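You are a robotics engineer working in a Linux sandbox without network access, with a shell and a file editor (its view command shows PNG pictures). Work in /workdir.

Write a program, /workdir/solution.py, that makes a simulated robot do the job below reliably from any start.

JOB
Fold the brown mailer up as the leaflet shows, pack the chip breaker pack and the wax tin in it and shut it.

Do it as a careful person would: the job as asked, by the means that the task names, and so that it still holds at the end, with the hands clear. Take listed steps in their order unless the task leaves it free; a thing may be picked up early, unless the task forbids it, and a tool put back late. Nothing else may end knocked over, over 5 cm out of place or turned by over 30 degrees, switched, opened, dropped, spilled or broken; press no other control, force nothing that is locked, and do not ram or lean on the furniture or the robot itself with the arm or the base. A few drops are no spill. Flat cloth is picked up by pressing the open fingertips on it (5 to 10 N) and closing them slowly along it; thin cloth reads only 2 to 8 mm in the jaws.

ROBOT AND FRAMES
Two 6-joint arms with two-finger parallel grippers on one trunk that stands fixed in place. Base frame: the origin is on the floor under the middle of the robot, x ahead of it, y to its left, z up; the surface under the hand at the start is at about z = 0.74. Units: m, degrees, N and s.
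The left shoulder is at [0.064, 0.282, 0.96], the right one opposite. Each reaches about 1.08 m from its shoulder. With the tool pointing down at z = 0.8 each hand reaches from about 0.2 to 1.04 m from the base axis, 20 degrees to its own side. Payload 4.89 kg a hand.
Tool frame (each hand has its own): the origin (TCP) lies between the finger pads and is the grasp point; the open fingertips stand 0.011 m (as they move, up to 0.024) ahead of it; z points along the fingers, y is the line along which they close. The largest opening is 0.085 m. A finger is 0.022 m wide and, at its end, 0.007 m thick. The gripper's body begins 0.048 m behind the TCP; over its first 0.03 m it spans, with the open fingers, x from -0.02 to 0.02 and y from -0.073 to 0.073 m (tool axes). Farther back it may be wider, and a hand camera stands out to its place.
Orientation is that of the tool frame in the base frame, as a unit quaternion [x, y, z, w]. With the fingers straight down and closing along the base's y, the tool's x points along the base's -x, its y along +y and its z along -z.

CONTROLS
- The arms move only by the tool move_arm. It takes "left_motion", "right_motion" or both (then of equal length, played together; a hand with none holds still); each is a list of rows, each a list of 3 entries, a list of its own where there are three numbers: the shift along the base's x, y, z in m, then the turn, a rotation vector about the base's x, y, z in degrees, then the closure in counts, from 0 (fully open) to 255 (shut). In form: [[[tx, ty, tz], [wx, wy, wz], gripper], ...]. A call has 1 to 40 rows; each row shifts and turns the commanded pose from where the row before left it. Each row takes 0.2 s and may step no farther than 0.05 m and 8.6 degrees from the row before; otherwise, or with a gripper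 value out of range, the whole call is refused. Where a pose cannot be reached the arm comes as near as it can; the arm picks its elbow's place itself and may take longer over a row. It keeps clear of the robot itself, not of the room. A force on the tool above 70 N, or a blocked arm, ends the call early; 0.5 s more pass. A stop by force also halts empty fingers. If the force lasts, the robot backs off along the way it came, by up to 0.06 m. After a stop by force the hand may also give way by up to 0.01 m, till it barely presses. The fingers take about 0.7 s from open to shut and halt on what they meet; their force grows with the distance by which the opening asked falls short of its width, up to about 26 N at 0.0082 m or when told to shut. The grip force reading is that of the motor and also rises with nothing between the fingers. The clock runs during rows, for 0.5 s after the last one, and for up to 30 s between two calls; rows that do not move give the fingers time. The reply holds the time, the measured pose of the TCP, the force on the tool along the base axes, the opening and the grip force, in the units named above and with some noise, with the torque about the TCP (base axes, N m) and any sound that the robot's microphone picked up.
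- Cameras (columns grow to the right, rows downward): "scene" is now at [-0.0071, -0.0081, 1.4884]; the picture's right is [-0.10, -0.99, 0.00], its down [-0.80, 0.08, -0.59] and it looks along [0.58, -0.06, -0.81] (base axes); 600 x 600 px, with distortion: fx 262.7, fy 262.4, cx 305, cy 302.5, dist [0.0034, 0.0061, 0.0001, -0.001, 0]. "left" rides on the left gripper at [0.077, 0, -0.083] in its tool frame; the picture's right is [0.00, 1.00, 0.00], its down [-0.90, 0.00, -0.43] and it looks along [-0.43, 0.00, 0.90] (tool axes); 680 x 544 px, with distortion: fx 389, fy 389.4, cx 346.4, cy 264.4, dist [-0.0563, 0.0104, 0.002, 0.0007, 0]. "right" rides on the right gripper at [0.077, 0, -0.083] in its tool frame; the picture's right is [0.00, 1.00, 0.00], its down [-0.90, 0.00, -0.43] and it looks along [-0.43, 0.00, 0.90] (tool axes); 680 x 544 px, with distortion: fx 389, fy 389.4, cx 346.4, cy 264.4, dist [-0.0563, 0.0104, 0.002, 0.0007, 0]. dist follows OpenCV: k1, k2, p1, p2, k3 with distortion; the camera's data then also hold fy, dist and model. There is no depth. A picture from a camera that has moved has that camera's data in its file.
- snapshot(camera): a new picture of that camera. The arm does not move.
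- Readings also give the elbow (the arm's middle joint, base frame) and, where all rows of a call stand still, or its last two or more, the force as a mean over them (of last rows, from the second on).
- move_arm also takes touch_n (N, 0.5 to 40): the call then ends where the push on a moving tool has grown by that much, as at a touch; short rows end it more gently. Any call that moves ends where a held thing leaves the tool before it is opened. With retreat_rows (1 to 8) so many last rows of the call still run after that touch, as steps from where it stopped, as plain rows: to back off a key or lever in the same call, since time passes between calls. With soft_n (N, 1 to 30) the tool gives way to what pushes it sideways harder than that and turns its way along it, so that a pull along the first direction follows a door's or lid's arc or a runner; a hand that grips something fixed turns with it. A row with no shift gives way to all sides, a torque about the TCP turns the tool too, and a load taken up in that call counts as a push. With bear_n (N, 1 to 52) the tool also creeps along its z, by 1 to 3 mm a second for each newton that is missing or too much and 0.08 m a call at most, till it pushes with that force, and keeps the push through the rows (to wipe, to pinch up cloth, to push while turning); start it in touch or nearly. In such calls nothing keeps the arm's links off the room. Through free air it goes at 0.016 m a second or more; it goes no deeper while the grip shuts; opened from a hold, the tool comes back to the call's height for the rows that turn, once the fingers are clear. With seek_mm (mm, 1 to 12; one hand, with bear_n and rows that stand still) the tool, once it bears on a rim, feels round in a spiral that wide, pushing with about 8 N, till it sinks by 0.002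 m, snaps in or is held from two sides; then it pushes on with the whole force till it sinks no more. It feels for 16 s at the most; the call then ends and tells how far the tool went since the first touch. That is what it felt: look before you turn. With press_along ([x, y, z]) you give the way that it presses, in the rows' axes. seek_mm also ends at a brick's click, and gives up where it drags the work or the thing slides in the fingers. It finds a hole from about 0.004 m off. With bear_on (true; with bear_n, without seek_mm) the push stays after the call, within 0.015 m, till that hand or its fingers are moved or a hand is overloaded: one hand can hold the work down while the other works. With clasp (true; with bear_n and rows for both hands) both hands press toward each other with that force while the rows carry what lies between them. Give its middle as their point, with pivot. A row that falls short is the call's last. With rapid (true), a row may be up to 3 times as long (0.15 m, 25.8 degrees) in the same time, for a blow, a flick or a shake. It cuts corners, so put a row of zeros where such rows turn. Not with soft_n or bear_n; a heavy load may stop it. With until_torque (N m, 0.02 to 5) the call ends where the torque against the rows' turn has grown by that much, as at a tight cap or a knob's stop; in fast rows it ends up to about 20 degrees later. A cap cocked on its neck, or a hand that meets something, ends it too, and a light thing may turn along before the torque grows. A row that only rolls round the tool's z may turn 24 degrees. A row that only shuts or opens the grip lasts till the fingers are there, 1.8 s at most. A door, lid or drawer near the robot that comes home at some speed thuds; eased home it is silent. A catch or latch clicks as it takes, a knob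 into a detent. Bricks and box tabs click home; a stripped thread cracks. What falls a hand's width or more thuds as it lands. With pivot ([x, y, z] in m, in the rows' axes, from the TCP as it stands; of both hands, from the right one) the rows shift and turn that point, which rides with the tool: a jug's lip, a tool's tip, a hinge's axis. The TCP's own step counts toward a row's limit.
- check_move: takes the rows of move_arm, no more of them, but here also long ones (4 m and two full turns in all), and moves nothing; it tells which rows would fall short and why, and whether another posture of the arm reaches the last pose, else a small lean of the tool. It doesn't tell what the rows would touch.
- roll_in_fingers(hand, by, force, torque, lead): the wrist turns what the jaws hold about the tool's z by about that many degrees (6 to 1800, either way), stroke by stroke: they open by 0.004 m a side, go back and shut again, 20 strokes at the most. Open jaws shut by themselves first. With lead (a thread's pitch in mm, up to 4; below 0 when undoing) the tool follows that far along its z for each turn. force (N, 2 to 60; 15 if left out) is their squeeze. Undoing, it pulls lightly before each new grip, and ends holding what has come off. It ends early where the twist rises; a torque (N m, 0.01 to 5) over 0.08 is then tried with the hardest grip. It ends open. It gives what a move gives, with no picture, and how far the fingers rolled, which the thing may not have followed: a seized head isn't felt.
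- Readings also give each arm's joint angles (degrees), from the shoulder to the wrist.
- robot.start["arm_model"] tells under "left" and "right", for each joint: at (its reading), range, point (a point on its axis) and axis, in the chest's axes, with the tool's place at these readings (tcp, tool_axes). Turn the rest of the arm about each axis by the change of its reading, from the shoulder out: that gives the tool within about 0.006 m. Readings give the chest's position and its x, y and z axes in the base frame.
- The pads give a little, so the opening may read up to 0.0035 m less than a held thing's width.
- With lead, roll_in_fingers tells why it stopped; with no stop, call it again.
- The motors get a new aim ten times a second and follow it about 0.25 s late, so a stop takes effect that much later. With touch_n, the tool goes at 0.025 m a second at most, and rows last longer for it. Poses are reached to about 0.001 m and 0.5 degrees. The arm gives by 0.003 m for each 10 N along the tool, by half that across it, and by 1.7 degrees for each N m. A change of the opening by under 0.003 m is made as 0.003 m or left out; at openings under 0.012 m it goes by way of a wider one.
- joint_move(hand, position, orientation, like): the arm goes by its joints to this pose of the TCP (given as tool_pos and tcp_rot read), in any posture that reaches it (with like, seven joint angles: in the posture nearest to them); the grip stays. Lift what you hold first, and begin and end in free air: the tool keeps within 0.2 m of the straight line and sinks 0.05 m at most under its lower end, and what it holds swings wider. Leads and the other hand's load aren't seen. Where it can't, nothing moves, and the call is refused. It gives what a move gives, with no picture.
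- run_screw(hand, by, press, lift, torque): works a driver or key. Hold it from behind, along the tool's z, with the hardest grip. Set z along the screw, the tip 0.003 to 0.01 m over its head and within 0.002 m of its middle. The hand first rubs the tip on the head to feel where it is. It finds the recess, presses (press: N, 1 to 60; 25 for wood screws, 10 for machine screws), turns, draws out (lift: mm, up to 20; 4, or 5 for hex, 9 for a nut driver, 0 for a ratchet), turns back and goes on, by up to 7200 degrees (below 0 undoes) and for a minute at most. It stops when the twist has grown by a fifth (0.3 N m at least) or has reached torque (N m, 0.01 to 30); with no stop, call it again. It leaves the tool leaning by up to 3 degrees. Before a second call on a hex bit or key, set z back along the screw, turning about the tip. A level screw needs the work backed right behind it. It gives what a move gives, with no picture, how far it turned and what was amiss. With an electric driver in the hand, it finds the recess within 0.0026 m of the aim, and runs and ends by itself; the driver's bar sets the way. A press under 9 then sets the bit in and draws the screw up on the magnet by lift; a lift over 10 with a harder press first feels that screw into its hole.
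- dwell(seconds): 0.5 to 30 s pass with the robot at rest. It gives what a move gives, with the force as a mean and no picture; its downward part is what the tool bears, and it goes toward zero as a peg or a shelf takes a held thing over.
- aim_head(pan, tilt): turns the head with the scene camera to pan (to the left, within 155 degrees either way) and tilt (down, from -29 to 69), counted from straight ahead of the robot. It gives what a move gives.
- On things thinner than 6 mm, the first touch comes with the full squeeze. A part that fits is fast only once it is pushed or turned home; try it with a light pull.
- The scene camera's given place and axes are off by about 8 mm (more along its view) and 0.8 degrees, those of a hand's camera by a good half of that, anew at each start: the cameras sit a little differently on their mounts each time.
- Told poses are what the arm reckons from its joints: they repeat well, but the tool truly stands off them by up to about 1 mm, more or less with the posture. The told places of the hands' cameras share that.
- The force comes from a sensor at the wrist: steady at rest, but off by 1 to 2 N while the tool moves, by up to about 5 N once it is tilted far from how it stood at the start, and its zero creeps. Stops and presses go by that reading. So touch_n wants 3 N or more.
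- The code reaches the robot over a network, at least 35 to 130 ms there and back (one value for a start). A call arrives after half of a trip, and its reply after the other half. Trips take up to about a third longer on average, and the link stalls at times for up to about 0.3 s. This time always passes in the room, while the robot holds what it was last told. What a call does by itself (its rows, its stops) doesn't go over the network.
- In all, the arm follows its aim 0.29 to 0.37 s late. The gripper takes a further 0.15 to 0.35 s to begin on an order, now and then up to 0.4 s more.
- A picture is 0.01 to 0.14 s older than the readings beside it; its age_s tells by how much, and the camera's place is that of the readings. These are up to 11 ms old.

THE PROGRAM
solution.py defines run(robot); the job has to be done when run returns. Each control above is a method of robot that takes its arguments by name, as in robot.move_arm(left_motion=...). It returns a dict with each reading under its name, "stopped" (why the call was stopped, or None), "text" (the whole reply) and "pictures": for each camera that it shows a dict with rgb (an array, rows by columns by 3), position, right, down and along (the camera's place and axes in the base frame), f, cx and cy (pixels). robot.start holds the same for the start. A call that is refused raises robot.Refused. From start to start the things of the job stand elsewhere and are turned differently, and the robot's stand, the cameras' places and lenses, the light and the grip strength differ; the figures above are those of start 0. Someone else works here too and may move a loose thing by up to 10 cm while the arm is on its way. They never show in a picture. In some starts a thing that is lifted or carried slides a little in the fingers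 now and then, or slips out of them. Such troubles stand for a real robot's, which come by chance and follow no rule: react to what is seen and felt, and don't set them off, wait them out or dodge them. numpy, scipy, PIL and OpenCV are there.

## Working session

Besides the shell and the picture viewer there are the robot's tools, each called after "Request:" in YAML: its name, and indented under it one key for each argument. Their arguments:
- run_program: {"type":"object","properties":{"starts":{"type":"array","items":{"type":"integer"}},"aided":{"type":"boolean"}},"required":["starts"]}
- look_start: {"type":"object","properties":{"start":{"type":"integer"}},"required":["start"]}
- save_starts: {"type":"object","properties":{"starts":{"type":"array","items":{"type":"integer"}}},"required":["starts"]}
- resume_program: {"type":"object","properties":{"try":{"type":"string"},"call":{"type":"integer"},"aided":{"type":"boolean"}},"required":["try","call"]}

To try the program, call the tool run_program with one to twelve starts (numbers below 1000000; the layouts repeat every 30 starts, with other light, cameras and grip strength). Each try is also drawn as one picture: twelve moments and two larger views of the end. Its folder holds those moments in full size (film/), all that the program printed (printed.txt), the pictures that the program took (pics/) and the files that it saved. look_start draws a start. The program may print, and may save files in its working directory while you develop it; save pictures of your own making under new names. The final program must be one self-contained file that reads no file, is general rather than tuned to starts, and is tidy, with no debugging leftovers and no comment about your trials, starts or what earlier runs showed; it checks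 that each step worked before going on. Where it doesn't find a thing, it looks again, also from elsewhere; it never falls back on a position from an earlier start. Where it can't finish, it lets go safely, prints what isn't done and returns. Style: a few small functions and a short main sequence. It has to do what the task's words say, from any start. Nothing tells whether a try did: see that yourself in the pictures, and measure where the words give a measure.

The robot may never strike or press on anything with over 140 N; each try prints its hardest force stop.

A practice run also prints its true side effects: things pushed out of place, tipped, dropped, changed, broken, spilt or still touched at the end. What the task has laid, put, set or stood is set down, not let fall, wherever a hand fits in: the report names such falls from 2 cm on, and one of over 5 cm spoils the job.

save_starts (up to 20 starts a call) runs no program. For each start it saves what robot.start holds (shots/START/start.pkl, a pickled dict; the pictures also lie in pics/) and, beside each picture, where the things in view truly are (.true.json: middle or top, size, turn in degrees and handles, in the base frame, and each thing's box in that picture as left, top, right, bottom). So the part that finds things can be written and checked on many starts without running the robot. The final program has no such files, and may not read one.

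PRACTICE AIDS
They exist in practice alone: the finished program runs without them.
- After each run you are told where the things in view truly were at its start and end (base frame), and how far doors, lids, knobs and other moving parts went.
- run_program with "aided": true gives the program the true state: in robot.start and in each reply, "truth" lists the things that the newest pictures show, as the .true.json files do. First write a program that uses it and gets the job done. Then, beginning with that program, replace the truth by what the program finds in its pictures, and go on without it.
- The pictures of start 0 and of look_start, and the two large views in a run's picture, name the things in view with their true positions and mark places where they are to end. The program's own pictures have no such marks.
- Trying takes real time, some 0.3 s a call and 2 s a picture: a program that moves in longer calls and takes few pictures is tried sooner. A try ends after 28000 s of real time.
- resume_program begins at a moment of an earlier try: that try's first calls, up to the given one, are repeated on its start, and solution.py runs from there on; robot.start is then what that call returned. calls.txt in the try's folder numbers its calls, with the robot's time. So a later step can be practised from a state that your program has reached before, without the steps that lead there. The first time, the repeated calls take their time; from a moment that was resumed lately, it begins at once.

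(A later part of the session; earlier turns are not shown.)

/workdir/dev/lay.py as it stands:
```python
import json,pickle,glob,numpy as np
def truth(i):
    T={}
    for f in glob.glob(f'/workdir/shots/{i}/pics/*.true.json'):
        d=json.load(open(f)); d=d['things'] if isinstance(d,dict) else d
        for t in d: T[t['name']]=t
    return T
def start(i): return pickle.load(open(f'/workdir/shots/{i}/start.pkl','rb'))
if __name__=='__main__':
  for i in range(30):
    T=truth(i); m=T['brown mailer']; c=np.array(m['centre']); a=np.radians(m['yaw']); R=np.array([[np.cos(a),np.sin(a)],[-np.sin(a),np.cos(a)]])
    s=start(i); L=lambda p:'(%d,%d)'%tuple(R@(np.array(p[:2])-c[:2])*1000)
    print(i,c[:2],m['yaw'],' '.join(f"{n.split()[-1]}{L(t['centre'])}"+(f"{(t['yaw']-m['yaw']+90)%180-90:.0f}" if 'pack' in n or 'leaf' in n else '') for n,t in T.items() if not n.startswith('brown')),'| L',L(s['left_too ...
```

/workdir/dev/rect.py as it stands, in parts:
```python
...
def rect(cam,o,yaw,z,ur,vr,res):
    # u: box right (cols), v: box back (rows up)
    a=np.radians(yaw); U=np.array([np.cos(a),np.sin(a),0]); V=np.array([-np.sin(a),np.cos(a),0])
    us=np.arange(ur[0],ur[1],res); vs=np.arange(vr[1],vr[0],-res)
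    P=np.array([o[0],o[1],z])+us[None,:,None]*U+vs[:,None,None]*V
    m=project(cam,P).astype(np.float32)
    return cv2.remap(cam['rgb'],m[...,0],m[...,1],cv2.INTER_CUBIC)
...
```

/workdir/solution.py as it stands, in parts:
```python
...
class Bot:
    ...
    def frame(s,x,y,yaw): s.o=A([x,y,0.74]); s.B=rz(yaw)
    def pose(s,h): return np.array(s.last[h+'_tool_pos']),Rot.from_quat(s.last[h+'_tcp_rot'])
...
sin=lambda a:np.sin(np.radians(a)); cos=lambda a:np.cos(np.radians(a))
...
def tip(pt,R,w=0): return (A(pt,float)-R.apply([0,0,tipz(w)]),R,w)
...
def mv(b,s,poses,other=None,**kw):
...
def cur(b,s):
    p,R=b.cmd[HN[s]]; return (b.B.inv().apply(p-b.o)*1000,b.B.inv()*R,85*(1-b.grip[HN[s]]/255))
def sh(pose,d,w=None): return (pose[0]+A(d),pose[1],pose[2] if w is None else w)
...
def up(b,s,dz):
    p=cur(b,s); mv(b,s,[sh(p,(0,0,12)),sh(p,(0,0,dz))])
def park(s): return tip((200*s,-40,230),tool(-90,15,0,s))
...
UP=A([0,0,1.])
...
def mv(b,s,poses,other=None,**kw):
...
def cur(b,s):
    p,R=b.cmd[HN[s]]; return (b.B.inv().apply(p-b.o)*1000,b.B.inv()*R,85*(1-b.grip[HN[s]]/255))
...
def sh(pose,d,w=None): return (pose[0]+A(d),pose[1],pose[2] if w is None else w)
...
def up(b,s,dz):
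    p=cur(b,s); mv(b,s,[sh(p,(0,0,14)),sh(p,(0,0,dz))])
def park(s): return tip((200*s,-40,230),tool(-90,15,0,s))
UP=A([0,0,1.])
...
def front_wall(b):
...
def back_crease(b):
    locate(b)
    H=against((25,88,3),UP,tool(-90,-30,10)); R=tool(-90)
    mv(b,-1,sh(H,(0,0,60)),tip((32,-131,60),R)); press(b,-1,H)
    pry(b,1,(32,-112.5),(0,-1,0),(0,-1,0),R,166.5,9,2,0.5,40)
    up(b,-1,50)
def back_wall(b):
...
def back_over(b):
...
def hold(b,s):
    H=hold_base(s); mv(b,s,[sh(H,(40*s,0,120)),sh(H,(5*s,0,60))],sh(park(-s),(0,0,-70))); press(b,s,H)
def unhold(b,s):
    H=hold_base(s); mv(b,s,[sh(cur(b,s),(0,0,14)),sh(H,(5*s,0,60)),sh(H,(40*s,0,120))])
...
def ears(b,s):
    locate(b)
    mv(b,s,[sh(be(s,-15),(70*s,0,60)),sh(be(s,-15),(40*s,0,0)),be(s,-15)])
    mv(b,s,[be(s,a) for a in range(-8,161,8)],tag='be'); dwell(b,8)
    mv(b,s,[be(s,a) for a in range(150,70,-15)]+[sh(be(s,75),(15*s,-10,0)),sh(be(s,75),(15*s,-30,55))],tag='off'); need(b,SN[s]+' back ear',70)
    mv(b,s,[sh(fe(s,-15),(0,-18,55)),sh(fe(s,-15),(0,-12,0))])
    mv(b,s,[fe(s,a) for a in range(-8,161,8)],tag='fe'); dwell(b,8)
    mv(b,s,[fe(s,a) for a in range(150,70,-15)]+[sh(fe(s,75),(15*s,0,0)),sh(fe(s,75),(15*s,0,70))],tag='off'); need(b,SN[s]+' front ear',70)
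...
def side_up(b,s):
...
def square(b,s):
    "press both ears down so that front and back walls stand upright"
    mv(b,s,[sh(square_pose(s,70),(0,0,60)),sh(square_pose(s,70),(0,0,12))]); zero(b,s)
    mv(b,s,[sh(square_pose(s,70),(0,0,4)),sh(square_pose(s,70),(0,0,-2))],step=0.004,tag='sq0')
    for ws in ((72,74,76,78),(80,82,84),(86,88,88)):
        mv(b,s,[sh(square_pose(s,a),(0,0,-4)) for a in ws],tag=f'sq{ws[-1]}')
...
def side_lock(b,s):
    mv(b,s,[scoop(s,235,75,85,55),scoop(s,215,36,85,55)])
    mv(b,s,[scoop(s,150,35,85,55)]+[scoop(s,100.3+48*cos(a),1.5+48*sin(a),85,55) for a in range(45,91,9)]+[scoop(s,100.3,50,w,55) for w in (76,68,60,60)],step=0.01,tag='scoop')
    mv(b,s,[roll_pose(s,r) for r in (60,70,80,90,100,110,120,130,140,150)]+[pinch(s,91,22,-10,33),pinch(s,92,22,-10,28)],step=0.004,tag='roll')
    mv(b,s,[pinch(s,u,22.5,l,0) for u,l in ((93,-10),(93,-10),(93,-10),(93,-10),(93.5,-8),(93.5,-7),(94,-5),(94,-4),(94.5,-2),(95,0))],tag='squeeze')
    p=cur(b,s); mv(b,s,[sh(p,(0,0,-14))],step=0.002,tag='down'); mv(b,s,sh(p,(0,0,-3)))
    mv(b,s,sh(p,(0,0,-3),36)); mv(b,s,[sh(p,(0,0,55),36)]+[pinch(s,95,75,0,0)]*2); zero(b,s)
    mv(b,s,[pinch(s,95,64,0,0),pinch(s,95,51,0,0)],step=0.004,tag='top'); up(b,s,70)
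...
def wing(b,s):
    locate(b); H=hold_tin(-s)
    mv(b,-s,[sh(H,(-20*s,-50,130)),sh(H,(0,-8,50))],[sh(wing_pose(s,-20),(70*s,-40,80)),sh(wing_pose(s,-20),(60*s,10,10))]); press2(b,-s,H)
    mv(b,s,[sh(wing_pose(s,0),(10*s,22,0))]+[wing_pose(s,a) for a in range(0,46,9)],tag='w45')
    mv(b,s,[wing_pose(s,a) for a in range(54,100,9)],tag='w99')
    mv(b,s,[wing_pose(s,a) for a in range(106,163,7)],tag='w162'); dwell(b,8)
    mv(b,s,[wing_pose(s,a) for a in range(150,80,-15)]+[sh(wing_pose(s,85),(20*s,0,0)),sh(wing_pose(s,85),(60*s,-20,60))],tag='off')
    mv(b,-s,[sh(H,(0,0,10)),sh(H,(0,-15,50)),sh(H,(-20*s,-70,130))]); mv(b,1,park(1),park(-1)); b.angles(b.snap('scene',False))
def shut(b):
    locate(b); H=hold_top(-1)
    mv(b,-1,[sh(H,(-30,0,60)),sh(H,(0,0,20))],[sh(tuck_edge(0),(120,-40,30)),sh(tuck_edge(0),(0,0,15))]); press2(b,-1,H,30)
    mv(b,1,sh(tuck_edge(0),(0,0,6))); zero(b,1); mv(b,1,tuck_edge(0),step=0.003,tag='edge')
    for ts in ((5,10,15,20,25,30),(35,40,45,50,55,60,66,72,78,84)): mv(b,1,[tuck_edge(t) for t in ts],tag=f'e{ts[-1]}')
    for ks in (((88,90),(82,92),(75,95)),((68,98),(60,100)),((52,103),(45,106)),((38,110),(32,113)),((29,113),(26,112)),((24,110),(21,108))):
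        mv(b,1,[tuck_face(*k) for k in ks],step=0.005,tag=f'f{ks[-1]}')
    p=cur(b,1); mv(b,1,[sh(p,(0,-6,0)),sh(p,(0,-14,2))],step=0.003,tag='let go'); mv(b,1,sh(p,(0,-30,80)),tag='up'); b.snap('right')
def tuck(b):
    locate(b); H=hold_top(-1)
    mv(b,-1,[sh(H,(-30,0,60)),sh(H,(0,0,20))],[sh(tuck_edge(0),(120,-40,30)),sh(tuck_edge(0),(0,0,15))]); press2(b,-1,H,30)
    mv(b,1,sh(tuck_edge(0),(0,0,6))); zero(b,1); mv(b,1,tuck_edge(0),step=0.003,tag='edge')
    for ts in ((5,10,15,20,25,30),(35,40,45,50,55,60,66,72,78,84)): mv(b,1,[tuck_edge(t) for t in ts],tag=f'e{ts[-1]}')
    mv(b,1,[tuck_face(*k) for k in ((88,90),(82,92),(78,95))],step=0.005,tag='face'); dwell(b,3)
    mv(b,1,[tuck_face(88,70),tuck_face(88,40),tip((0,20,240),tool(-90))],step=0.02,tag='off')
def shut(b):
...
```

```bash
cd /workdir && cat > dev/ik.py <<'E'
import numpy as np
from scipy.spatial.transform import Rotation as Rot
A=np.array
def rod(ax,a):
    K=A([[0,-ax[2],ax[1]],[ax[2],0,-ax[0]],[-ax[1],ax[0],0]]); return np.eye(3)+np.sin(a)*K+(1-np.cos(a))*K@K
class Arm:
    def __init__(s,st,h):
        m=st['arm_model'][h]; I=[0,1,3,4,5,6]; C=A(st['chest axes']).T; c=A(st['chest position'])
        s.q0=np.radians(A(m['at'])[I]); s.lim=A(m['range'])[I]; s.P=A(m['point'])[I]@C.T+c; s.X=A(m['axis'])[I]@C.T; s.X/=np.linalg.norm(s.X,axis=1)[:,None]
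        s.t=C@A(m['tcp'])+c; s.R=C@A(m['tool_axes']).T; s.q=s.q0.copy()
    def fk(s,q):
        R=np.eye(3); t=np.zeros(3); P=[]; X=[]
        for i in range(6):
            P.append(R@s.P[i]+t); X.append(R@s.X[i]); r=rod(s.X[i],q[i]-s.q0[i]); t=R@(s.P[i]-r@s.P[i])+t; R=R@r
        return R@s.t+t,R@s.R,A(P),A(X)
    def ik(s,p,R):
        for k in range(30):
            t,Q,P,X=s.fk(s.q); e=np.r_[p-t,Rot.from_matrix(R@Q.T).as_rotvec()]
            if np.abs(e).max()<3e-4: break
            J=np.r_[np.cross(X,t-P).T,X.T]; d=np.linalg.solve(J.T@J+1e-4*np.eye(6),J.T@e); s.q=s.q+d*min(1,0.3/np.abs(d).max())
        s.J=np.vstack([P,t]); return np.abs(e).max()
    def margin(s):
        q=np.degrees(s.q); return np.minimum(q-s.lim[:,0],s.lim[:,1]-q)
E
cat > dev/dry.py <<'E'
import sys,io,contextlib; sys.path[:0]=['/workdir','/workdir/dev']
import solution as S, numpy as np
from solution import *
from lay import truth,start
from ik import Arm
class Stub:
    def __init__(s,i):
        s.start=start(i); s.T=truth(i); s.start['truth']=list(s.T.values()); s.st=dict(s.start,text=''); s.rec=[]; s.step=''
    def move_arm(s,**k):
        n=len(k.get('left_motion') or k.get('right_motion'))
        for i in range(n):
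            for h in ('left','right'):
                if h+'_motion' in k:
                    r=k[h+'_motion'][i]; s.st[h+'_tool_pos']=A(s.st[h+'_tool_pos'])+r[0]; s.st[h+'_tcp_rot']=(Rot.from_rotvec(r[1],degrees=True)*Rot.from_quat(s.st[h+'_tcp_rot'])).as_quat()
            s.rec.append((s.step,{h:(s.st[h+'_tool_pos'],s.st[h+'_tcp_rot']) for h in ('left','right')}))
        return dict(s.st)
    def dwell(s,seconds): return dict(s.st)
    def snapshot(s,camera): return dict(s.st)
def lean(b,s,n,want,first,**k): mv(b,s,sh(cur(b,s),-A(n,float)*first*.6))
S.lean_on=lean; S.need=lambda *a:0; S.F=lambda b,s:A([30.,-30,30])*0+A([0,0,23])
S.Stop=type('x',(),{}); 
def loc(b): m=b.r.T['brown mailer']; b.frame(*m['centre'][:2],m['yaw'])
S.locate=loc
def pry(b,s,pt,n,m,R,rad,N,over,sp,top):
    n=A(n,float); m=A(m,float); p=tip(A((*pt,0))+11*n,R); mv(b,s,[sh(p,(0,0,25)),p]+[sh(p,m*(rad*cos(a)-rad)+UP*rad*sin(a)) for a in (top/2,top)]+[sh(p,12*m)]); return np.zeros(3)
S.pry=pry
def seq(b):
    loc(b)
    for n,f in [('park',lambda:mv(b,1,park(1),park(-1))),('crease',lambda:back_crease(b)),('front',lambda:front_wall(b)),('back',lambda:back_wall(b)),('over',lambda:back_over(b)),
      ('earsR',lambda:(hold(b,-1),ears(b,1),unhold(b,-1),mv(b,-1,park(-1)))),('earsL',lambda:(hold(b,1),ears(b,-1))),('upL',lambda:side_up(b,-1)),('square',lambda:(unhold(b,1),square(b,1))),('lockL',lambda:side_lock(b,-1)),
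      ('upR',lambda:(up(b,1,80),hold(b,-1),side_up(b,1))),('lockR',lambda:(side_lock(b,1),unhold(b,-1),mv(b,1,park(1),park(-1)))),('wingL',lambda:wing(b,-1)),('wingR',lambda:wing(b,1)),('tuck',lambda:tuck(b)),('shut',lambda:shut(b))]:
        b.r.step=n; f()
def segd(P,Q):
    f=lambda P:np.vstack([np.linspace(a,b,8) for a,b in zip(P[:-1],P[1:])]); return np.linalg.norm(f(P)[:,None]-f(Q)[None],axis=2).min()
for i in map(int,sys.argv[1:]):
    r=Stub(i); b=Bot(r)
    with contextlib.redirect_stdout(io.StringIO()): seq(b)
    arms={h:Arm(r.start,h) for h in ('left','right')}; bad={}
    for step,d in r.rec[::2]:
        for h,(p,q) in d.items():
            e=arms[h].ik(A(p),Rot.from_quat(q).as_matrix()); m=arms[h].margin()
            if e>0.002: bad[step+h[0]+'reach']=min(bad.get(step+h[0]+'reach',0),-e*1000)
            if m.min()<8: k=f'{step}.{h[0]}{m.argmin()}'; bad[k]=min(bad.get(k,99),m.min())
            if abs(np.sin(arms[h].q[4]))<0.25: k=f'{step}.{h[0]}sing'; bad[k]=min(bad.get(k,99),np.degrees(abs(np.sin(arms[h].q[4]))))
        x=segd(arms['left'].J[2:6],arms['right'].J[2:6])*1000
        if x<160: bad[step+'.arms']=min(bad.get(step+'.arms',999),x)
    m=r.T['brown mailer']; print(i,m['centre'],m['yaw'],len(r.rec),' '.join(f'{k}:{v:.0f}' for k,v in bad.items()),flush=True)
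E
(python3 dev/dry.py $(seq 0 14) > /tmp/a.txt 2>&1 & python3 dev/dry.py $(seq 15 29) > /tmp/b.txt 2>&1; wait); cat /tmp/a.txt /tmp/b.txt
```

```text
0 [0.551, -0.008, 0.741] -103.0 1172 lockR.arms:142
1 [0.402, -0.019, 0.741] -88.0 1173 lockR.arms:141
2 [0.395, -0.014, 0.741] -65.0 1175 over.l2:-3 earsR.l2:3 earsL.l2:-2 upL.l2:-6 lockL.l2:-16 lockLlreach:-3 lockR.arms:141
3 [0.436, -0.09, 0.741] -101.0 1176 earsR.r2:5 lockR.arms:142
4 [0.357, 0.01, 0.741] -108.0 1176 earsR.r2:-2 upR.r2:-9 lockR.r2:-14 lockR.arms:142
5 [0.315, 0.067, 0.741] -68.0 1177 over.l2:-1 overlreach:-4 over.l1:-35 earsR.l2:2 earsL.l2:-23 earsLlreach:-7 earsL.l3:-87 upL.l3:-36 upL.l2:-80 upLlreach:-15 upL.arms:156 square.l2:-63 lockL.l2:-61 lockLlreach:-50 lockL.l3:-80 upR.l3:-108 lockR.l3:-108 lockR.arms:141 lockR.l2:-53 wingL.l2:-52 wingL.l3:-92 wingR.l2:-53 wingR.l3:-124 tuck.l2:-43 tuck.l3:-63 shut.l3:-63
6 [0.466, 0.053, 0.741] -73.0 1173 over.l2:8 lockL.l2:7 lockR.arms:141
7 [0.371, -0.017, 0.742] -100.0 1172 earsR.r2:3 upR.r2:0 lockR.r2:0 lockR.arms:142
8 [0.483, 0.024, 0.741] -96.0 1172 lockR.arms:142
9 [0.559, 0.063, 0.741] -118.0 1173 front.arms:150 lockR.arms:141
10 [0.552, -0.039, 0.741] -74.0 1169 lockR.arms:141
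11 [0.325, -0.061, 0.741] -123.0 1179 front.arms:160 back.r2:4 earsR.r2:7 earsRrreach:-50 earsR.r1:-164 earsL.r1:-153 upL.r1:-108 square.r1:-147 lockL.r1:-132 upR.r1:-265 upRrreach:-80 lockR.r1:-298 lockRrreach:-229 lockR.arms:79 wingL.r1:-290 wingL.arms:128 wingR.r1:-286 tuck.r1:-290 shut.r1:-302 shut.arms:116
12 [0.365, 0.076, 0.741] -99.0 1177 earsL.l2:2 upR.r2:6 lockR.r2:1 lockR.arms:141
13 [0.396, 0.09, 0.741] -78.0 1176 over.l2:0 earsL.l2:0 upL.l2:2 lockL.l2:4 lockR.arms:142
14 [0.402, -0.137, 0.741] -59.0 1174 earsL.l2:5 lockL.l2:2 lockR.arms:139
15 [0.4, -0.005, 0.741] -88.0 1175 lockR.arms:141
16 [0.367, 0.021, 0.741] -93.0 1174 earsL.l2:6 upR.r2:8 lockR.r2:7 lockR.arms:142
17 [0.317, -0.005, 0.741] -109.0 1180 earsR.r2:-11 earsL.l2:8 upR.r2:-18 upRrreach:-7 lockR.r2:0 lockRrreach:-6 lockR.r1:-40 lockR.arms:82 wingL.r1:-39 wingL.arms:120 wingR.r1:-31 tuck.r1:-16 shut.r1:-31 shut.arms:119
18 [0.344, 0.088, 0.741] -52.0 1177 over.l2:-5 overlreach:-48 over.l1:-57 earsRlreach:-15 earsR.l1:-10 earsR.l2:-2 earsL.l1:-175 earsLlreach:-76 earsL.l2:-2 earsL.arms:136 upL.l1:-266 upLlreach:-59 square.l1:-171 lockL.l1:-297 lockLlreach:-444 lockL.lsing:5 lockL.arms:62 upR.l1:-288 upR.arms:122 lockR.l1:-288 lockR.arms:93 wingL.l1:-284 wingR.l1:-290 wingR.arms:120 tuck.l1:-270 tuck.arms:157 shut.l1:-270 shut.arms:154
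19 [0.459, -0.037, 0.741] -75.0 1175 lockL.l2:7 lockR.arms:141
20 [0.343, -0.016, 0.741] -102.0 1178 earsR.r2:-3 upR.r2:-6 lockR.r2:-6 lockR.arms:142
21 [0.471, 0.057, 0.741] -78.0 1175 lockR.arms:141
22 [0.439, -0.073, 0.741] -102.0 1172 earsR.r2:7 lockR.arms:142
23 [0.369, 0.06, 0.741] -78.0 1179 over.l2:-4 earsR.l2:7 earsL.l2:-1 upL.l2:-2 lockL.l2:-1 lockR.arms:141 tuck.l2:7 shut.l2:7
24 [0.4, 0.195, 0.741] -57.0 1174 back.l2:7 backrreach:-15 back.r2:-88 over.l2:-13 over.r2:-108 earsR.l2:6 earsR.r2:-122 earsL.r2:-109 earsL.l2:-35 earsLlreach:-2 earsL.l3:-74 upL.l2:-43 upL.r2:-100 upL.l3:-67 square.l2:-41 square.r2:-100 lockL.l2:-41 lockL.r2:-97 lockL.l3:-76 upR.l3:-97 upR.r2:-105 lockR.l3:-97 lockR.r2:-105 lockR.arms:142 lockR.l2:-53 wingL.l2:-55 wingL.r2:-119 wingL.l3:-89 wingR.l2:-53 wingR.r2:-110 wingR.l3:-117 tuck.l2:-50 tuck.r2:-95 tuck.l3:-38 shut.l3:-38 shut.r2:-110
25 [0.373, -0.03, 0.741] -105.0 1177 earsR.r2:-1 upR.r2:-4 lockR.r2:-5 lockR.arms:141
26 [0.463, 0.083, 0.741] -87.0 1176 lockR.arms:142
27 [0.597, 0.062, 0.741] -108.0 1174 front.arms:152 lockR.arms:142
28 [0.658, 0.009, 0.741] -98.0 1170 lockR.arms:142
29 [0.437, -0.038, 0.741] -77.0 1175 lockL.l2:6 lockR.arms:141
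```

```bash
cd /workdir && cat > dev/top.py <<'E'
import sys; sys.path[:0]=['/workdir/dev']
import numpy as np,cv2
from rect import *; from lay import *
ims=[]
for i in map(int,sys.argv[1:]):
    s=start(i); im=rect(s['pictures']['scene'],(0,0),-90,0.741,(-.55,.55),(0.1,0.95),0.00275).copy()
    cv2.putText(im,str(i),(5,20),0,0.7,(255,0,0),2); ims.append(im)
cv2.imwrite('/workdir/v/a.png',np.vstack([np.hstack(ims[k:k+4]) for k in range(0,len(ims),4)])[...,::-1])
E
python3 dev/top.py 2 4 5 7 11 12 13 14 17 18 20 23 24 25 9 28
```

```text
(no output)
```

View /workdir/v/a.png

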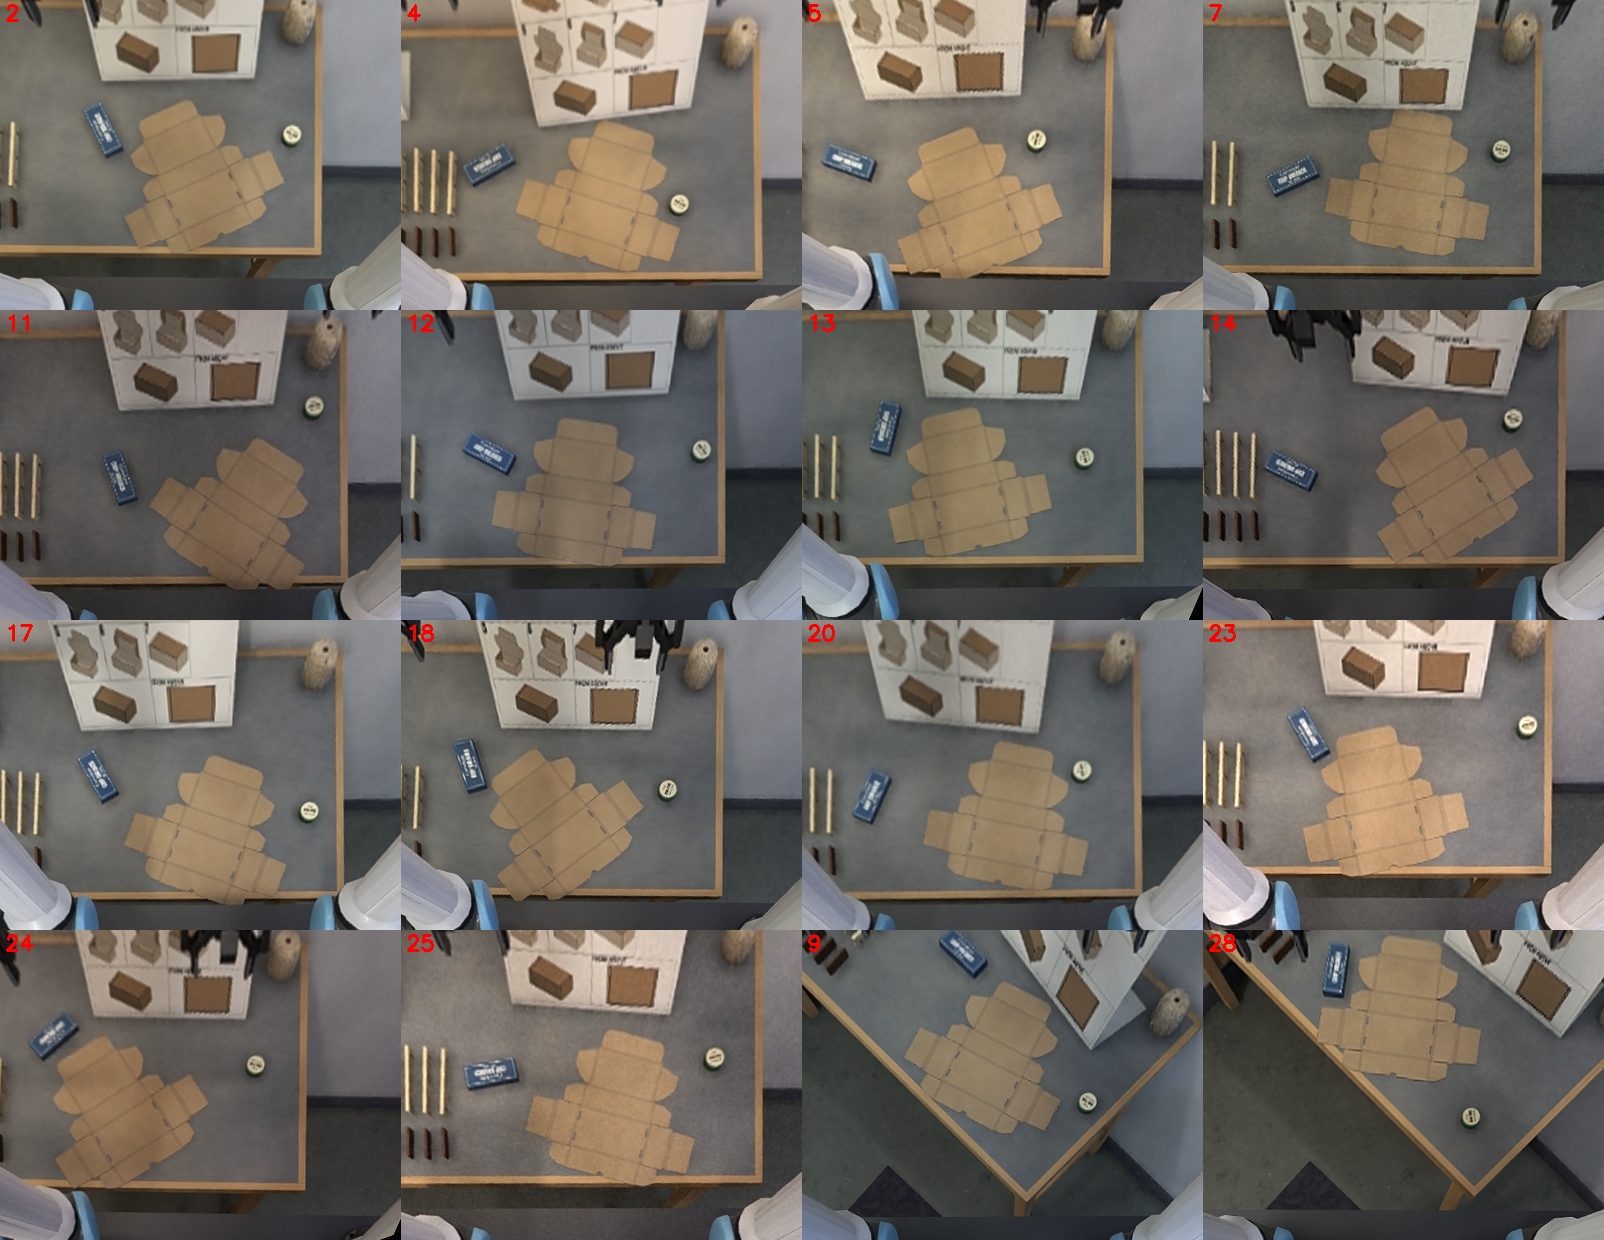

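```bash
cd /workdir
mkdir -p src && cat > src/a_geo.py <<'E'
"""Fold a die-cut mailer, pack the chip breaker pack and the wax tin, and shut it.

Lengths are in mm, angles in degrees. Moves are laid out in the mailer's frame: its origin is on the
table under the middle of the floor panel, u points to the right, v towards the lid and z up.
A side is RIGHT (+1) or LEFT (-1); it names both a hand and a half of the mailer.
"""
import itertools
import re
from collections import namedtuple

import cv2
import numpy as np
from scipy.spatial.transform import Rotation

RIGHT, LEFT = 1, -1
NAME = {RIGHT: "right", LEFT: "left"}
TABLE = 740.0
UP = np.array([0.0, 0.0, 1.0])


class Trouble(Exception):
    """A step went wrong and may be tried again."""


class GiveUp(Exception):
    """The job cannot be finished."""


# ---------------------------------------------------------------- poses of the tool

def vec(*parts):
    return np.array(parts, float)


def sin(angle):
    return np.sin(np.radians(angle))


def cos(angle):
    return np.cos(np.radians(angle))


def turn(axis, angle):
    return Rotation.from_rotvec(np.multiply(axis, angle, dtype=float), degrees=True)


class Pose(namedtuple("Pose", "point rot width")):
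    """Place of the TCP, orientation of the tool and opening of the fingers."""

    def shift(self, *by):
        return self._replace(point=self.point + np.ravel(by))

    def opened(self, width):
        return self._replace(width=width)


def tool(camera=-90, out=0, back=0, side=RIGHT):
    """Fingers down with the camera at this bearing from outward, then leant outward and to the back."""
    if side == LEFT:
        camera, out = 180 - camera, -out
    return turn((-back, out, 0), 1) * turn(UP, camera - 180) * Rotation.from_quat([0, 1, 0, 0])


def finger_length(width):
    """How far the fingertips stand ahead of the TCP."""
    return np.sqrt(57.5 ** 2 - (width / 2 - 5.7) ** 2) - 33.2


def tip(point, rot, width=0):
    """The middle between the fingertips at this point."""
    return Pose(vec(*point) - rot.apply([0, 0, finger_length(width)]), rot, width)


def against(point, normal, rot):
    """The shut fingertips touching the plane with this point and normal."""
    x, y, z = np.abs(rot.inv().apply(normal))
    return tip(vec(*point) + normal * (11 * x + max(6.5 * y, 12.5 * y - 6 * z)), rot)


def corner(point, rot):
    """The shut fingertips' edge that faces away from the camera at this point."""
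    return tip(point + rot.apply([11, 0, 0]), rot)


def lookout(side):
    """Where a hand waits: above all flaps, with the mailer in view of its camera."""
    return tip((200 * side, 55, 250), tool(-90, 18, 12, side))

E
cat > src/c_mot.py <<'E'

# ---------------------------------------------------------------- moving the hands

class Hands:
    """Drives both hands along poses given in the frame of `box`, and keeps their readings."""

    def __init__(self, robot, box):
        self.robot, self.box, self.reply = robot, box, robot.start
        self.aim = {side: self.read(side) for side in NAME}
        self.tare = {side: np.zeros(3) for side in NAME}
        self.heard = ""

    def read(self, side):
        """The measured pose in the base frame."""
        name = NAME[side]
        return Pose(1000 * vec(*self.reply[name + "_tool_pos"]), Rotation.from_quat(self.reply[name + "_tcp_rot"]),
                    1000 * self.reply[name + "_opening"])

    def to_base(self, pose):
        origin, rot = self.box.frame()
        return Pose(origin + rot.apply(pose.point), rot * pose.rot, pose.width)

    def to_box(self, pose):
        origin, rot = self.box.frame()
        return Pose(rot.inv().apply(pose.point - origin), rot.inv() * pose.rot, pose.width)

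    def aimed(self, side):
        return self.to_box(self.aim[side])

    def measured(self, side):
        return self.to_box(self.read(side))

    def force(self, side):
        return self.box.frame()[1].inv().apply(self.reply[NAME[side] + "_wrist_force"] - self.tare[side])

    def settle(self, side):
        """Take the present pose as the commanded one."""
        self.aim[side] = self.read(side).opened(self.aim[side].width)

    def zero(self, side):
        """In free air: take the present force reading as no force."""
        self.tare[side] = vec(*self.reply[NAME[side] + "_wrist_force"])
        self.settle(side)

    def wait(self, seconds):
        self.reply = self.robot.dwell(seconds=seconds)

    def move(self, side, *poses, step=45, touch=None):
        return self.move_both({side: poses}, step, touch)

    def move_both(self, paths, step=45, touch=None):
        """Follow the paths in rows of at most `step`; True if a touch of `touch` newtons ended them."""
        paths = {side: [self.to_base(pose) for pose in path] for side, path in paths.items()}
        rows = split(self.aim, paths, step)
        while rows:
            bearing = {side: self.force(side)[2] for side in NAME if side not in paths}
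            stop = self.send(rows[:40], touch)
            if not stop:
                rows = rows[40:]
                continue
            for side in paths:
                self.settle(side)
            self.press_again(bearing)
            if "held thing" in stop:
                row = re.search(r"row (\d+)", stop)
                rows = rows[int(row.group(1)) if row else 1:] or rows[-1:]
                rows = split(self.aim, {side: [row[side] for row in rows] for side in paths}, 45)
            elif touch and "touch" in stop:
                return True
            else:
                raise Trouble(stop)
        return False

    def send(self, rows, touch=None):
        order = {"touch_n": touch} if touch else {}
        for side in rows[0]:
            poses = [self.aim[side]] + [row[side] for row in rows]
            order[NAME[side] + "_motion"] = [
                [((b.point - a.point) / 1000).tolist(), (b.rot * a.rot.inv()).as_rotvec(degrees=True).tolist(),
                 int(round(np.clip(255 - 3 * b.width, 0, 255)))] for a, b in zip(poses, poses[1:])]
        self.reply = self.robot.move_arm(**order)
        self.aim.update(rows[-1])
        self.heard += " ".join(re.findall(r"heard:.*", self.reply["text"]))
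        return self.reply["stopped"]

    def press_again(self, bearing):
        """A stop also slackens the hand that holds the work down; restore its push."""
        for side, force in bearing.items():
            if force > 3 and self.force(side)[2] < force / 2:
                goal = self.aim[side]
                self.settle(side)
                self.send(split(self.aim, {side: [goal]}, 4))

    def push(self, side, normal, force, first, stiffness=3.0, slack=1.0, most=20):
        """Go against `normal`, by `first` and then by feel, till the tool bears with `force`; True if it does."""
        axis = self.aimed(side).rot.apply(UP)
        way = -(normal + axis * (axis @ normal))
        way /= -way @ normal
        by = gone = first
        while gone <= most:
            self.move(side, self.aimed(side).shift(way * by), step=4)
            missing = force - self.force(side) @ normal
            if missing < slack:
                return True
            by = np.clip(missing / stiffness, 0.5, max(2.5, force / 6))
            gone += by
        return False


def split(aim, paths, step):
    """Rows of poses from `aim` through the paths, each within the limits of one row."""
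    rows, last = [], {side: aim[side] for side in paths}
    for k in range(max(map(len, paths.values()))):
        goal = {side: path[min(k, len(path) - 1)] for side, path in paths.items()}
        shifts = {side: goal[side].point - last[side].point for side in paths}
        turns = {side: (goal[side].rot * last[side].rot.inv()).as_rotvec(degrees=True) for side in paths}
        count = int(max(max(np.linalg.norm(shifts[side]) / step, np.linalg.norm(turns[side]) / 8.4)
                        for side in paths) - 1e-6) + 1
        rows += [{side: Pose(last[side].point + part * shifts[side], turn(turns[side], part) * last[side].rot,
                             goal[side].width) for side in paths} for part in np.arange(1, count + 1) / count]
        last = goal
    return rows

E
cat > dev/x1.py <<'E'
import pickle,time
class Box:
    def frame(s): return s.o,s.R
def run(robot):
    T={t['name']:t for t in robot.start['truth']}; m=T['brown mailer']; b=Box(); b.o=vec(m['centre'][0]*1000,m['centre'][1]*1000,740); b.R=turn(UP,m['yaw'])
    h=Hands(robot,b); out=[]
    for name,f in (('B',lambda s:tip((190*s,20,226),tool(0,20,0,s))),('C',lambda s:tip((170*s,60,160),tool(-140,10,10,s))),('A',lookout)):
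        if name=='B': h.move_both({s:[h.aimed(s).shift(0,0,50),f(s).shift(0,0,40),f(s)] for s in NAME})
        else: h.move_both({s:[f(s)] for s in NAME})
        print(name,[np.round(h.read(s).point-h.aim[s].point,1) for s in NAME],h.reply['time'],[l for l in h.reply['text'].split('\n') if not l.startswith(('left','right','truth','chest','head','time'))])
        for c in ('left','right')+(('scene',) if name=='A' else ()):
            r=robot.snapshot(camera=c); out.append((name,c,{k:v for k,v in r.items()}))
    pickle.dump((robot.start,out),open('views.pkl','wb'))
E
cat > dev/mk2.sh <<'E'
#!/bin/bash
cd /workdir; cat "$@" > solution.py; python3 -m py_compile solution.py && echo ok
E
chmod +x dev/mk2.sh; dev/mk2.sh src/a_geo.py src/c_mot.py dev/x1.py
```

```text
ok
```

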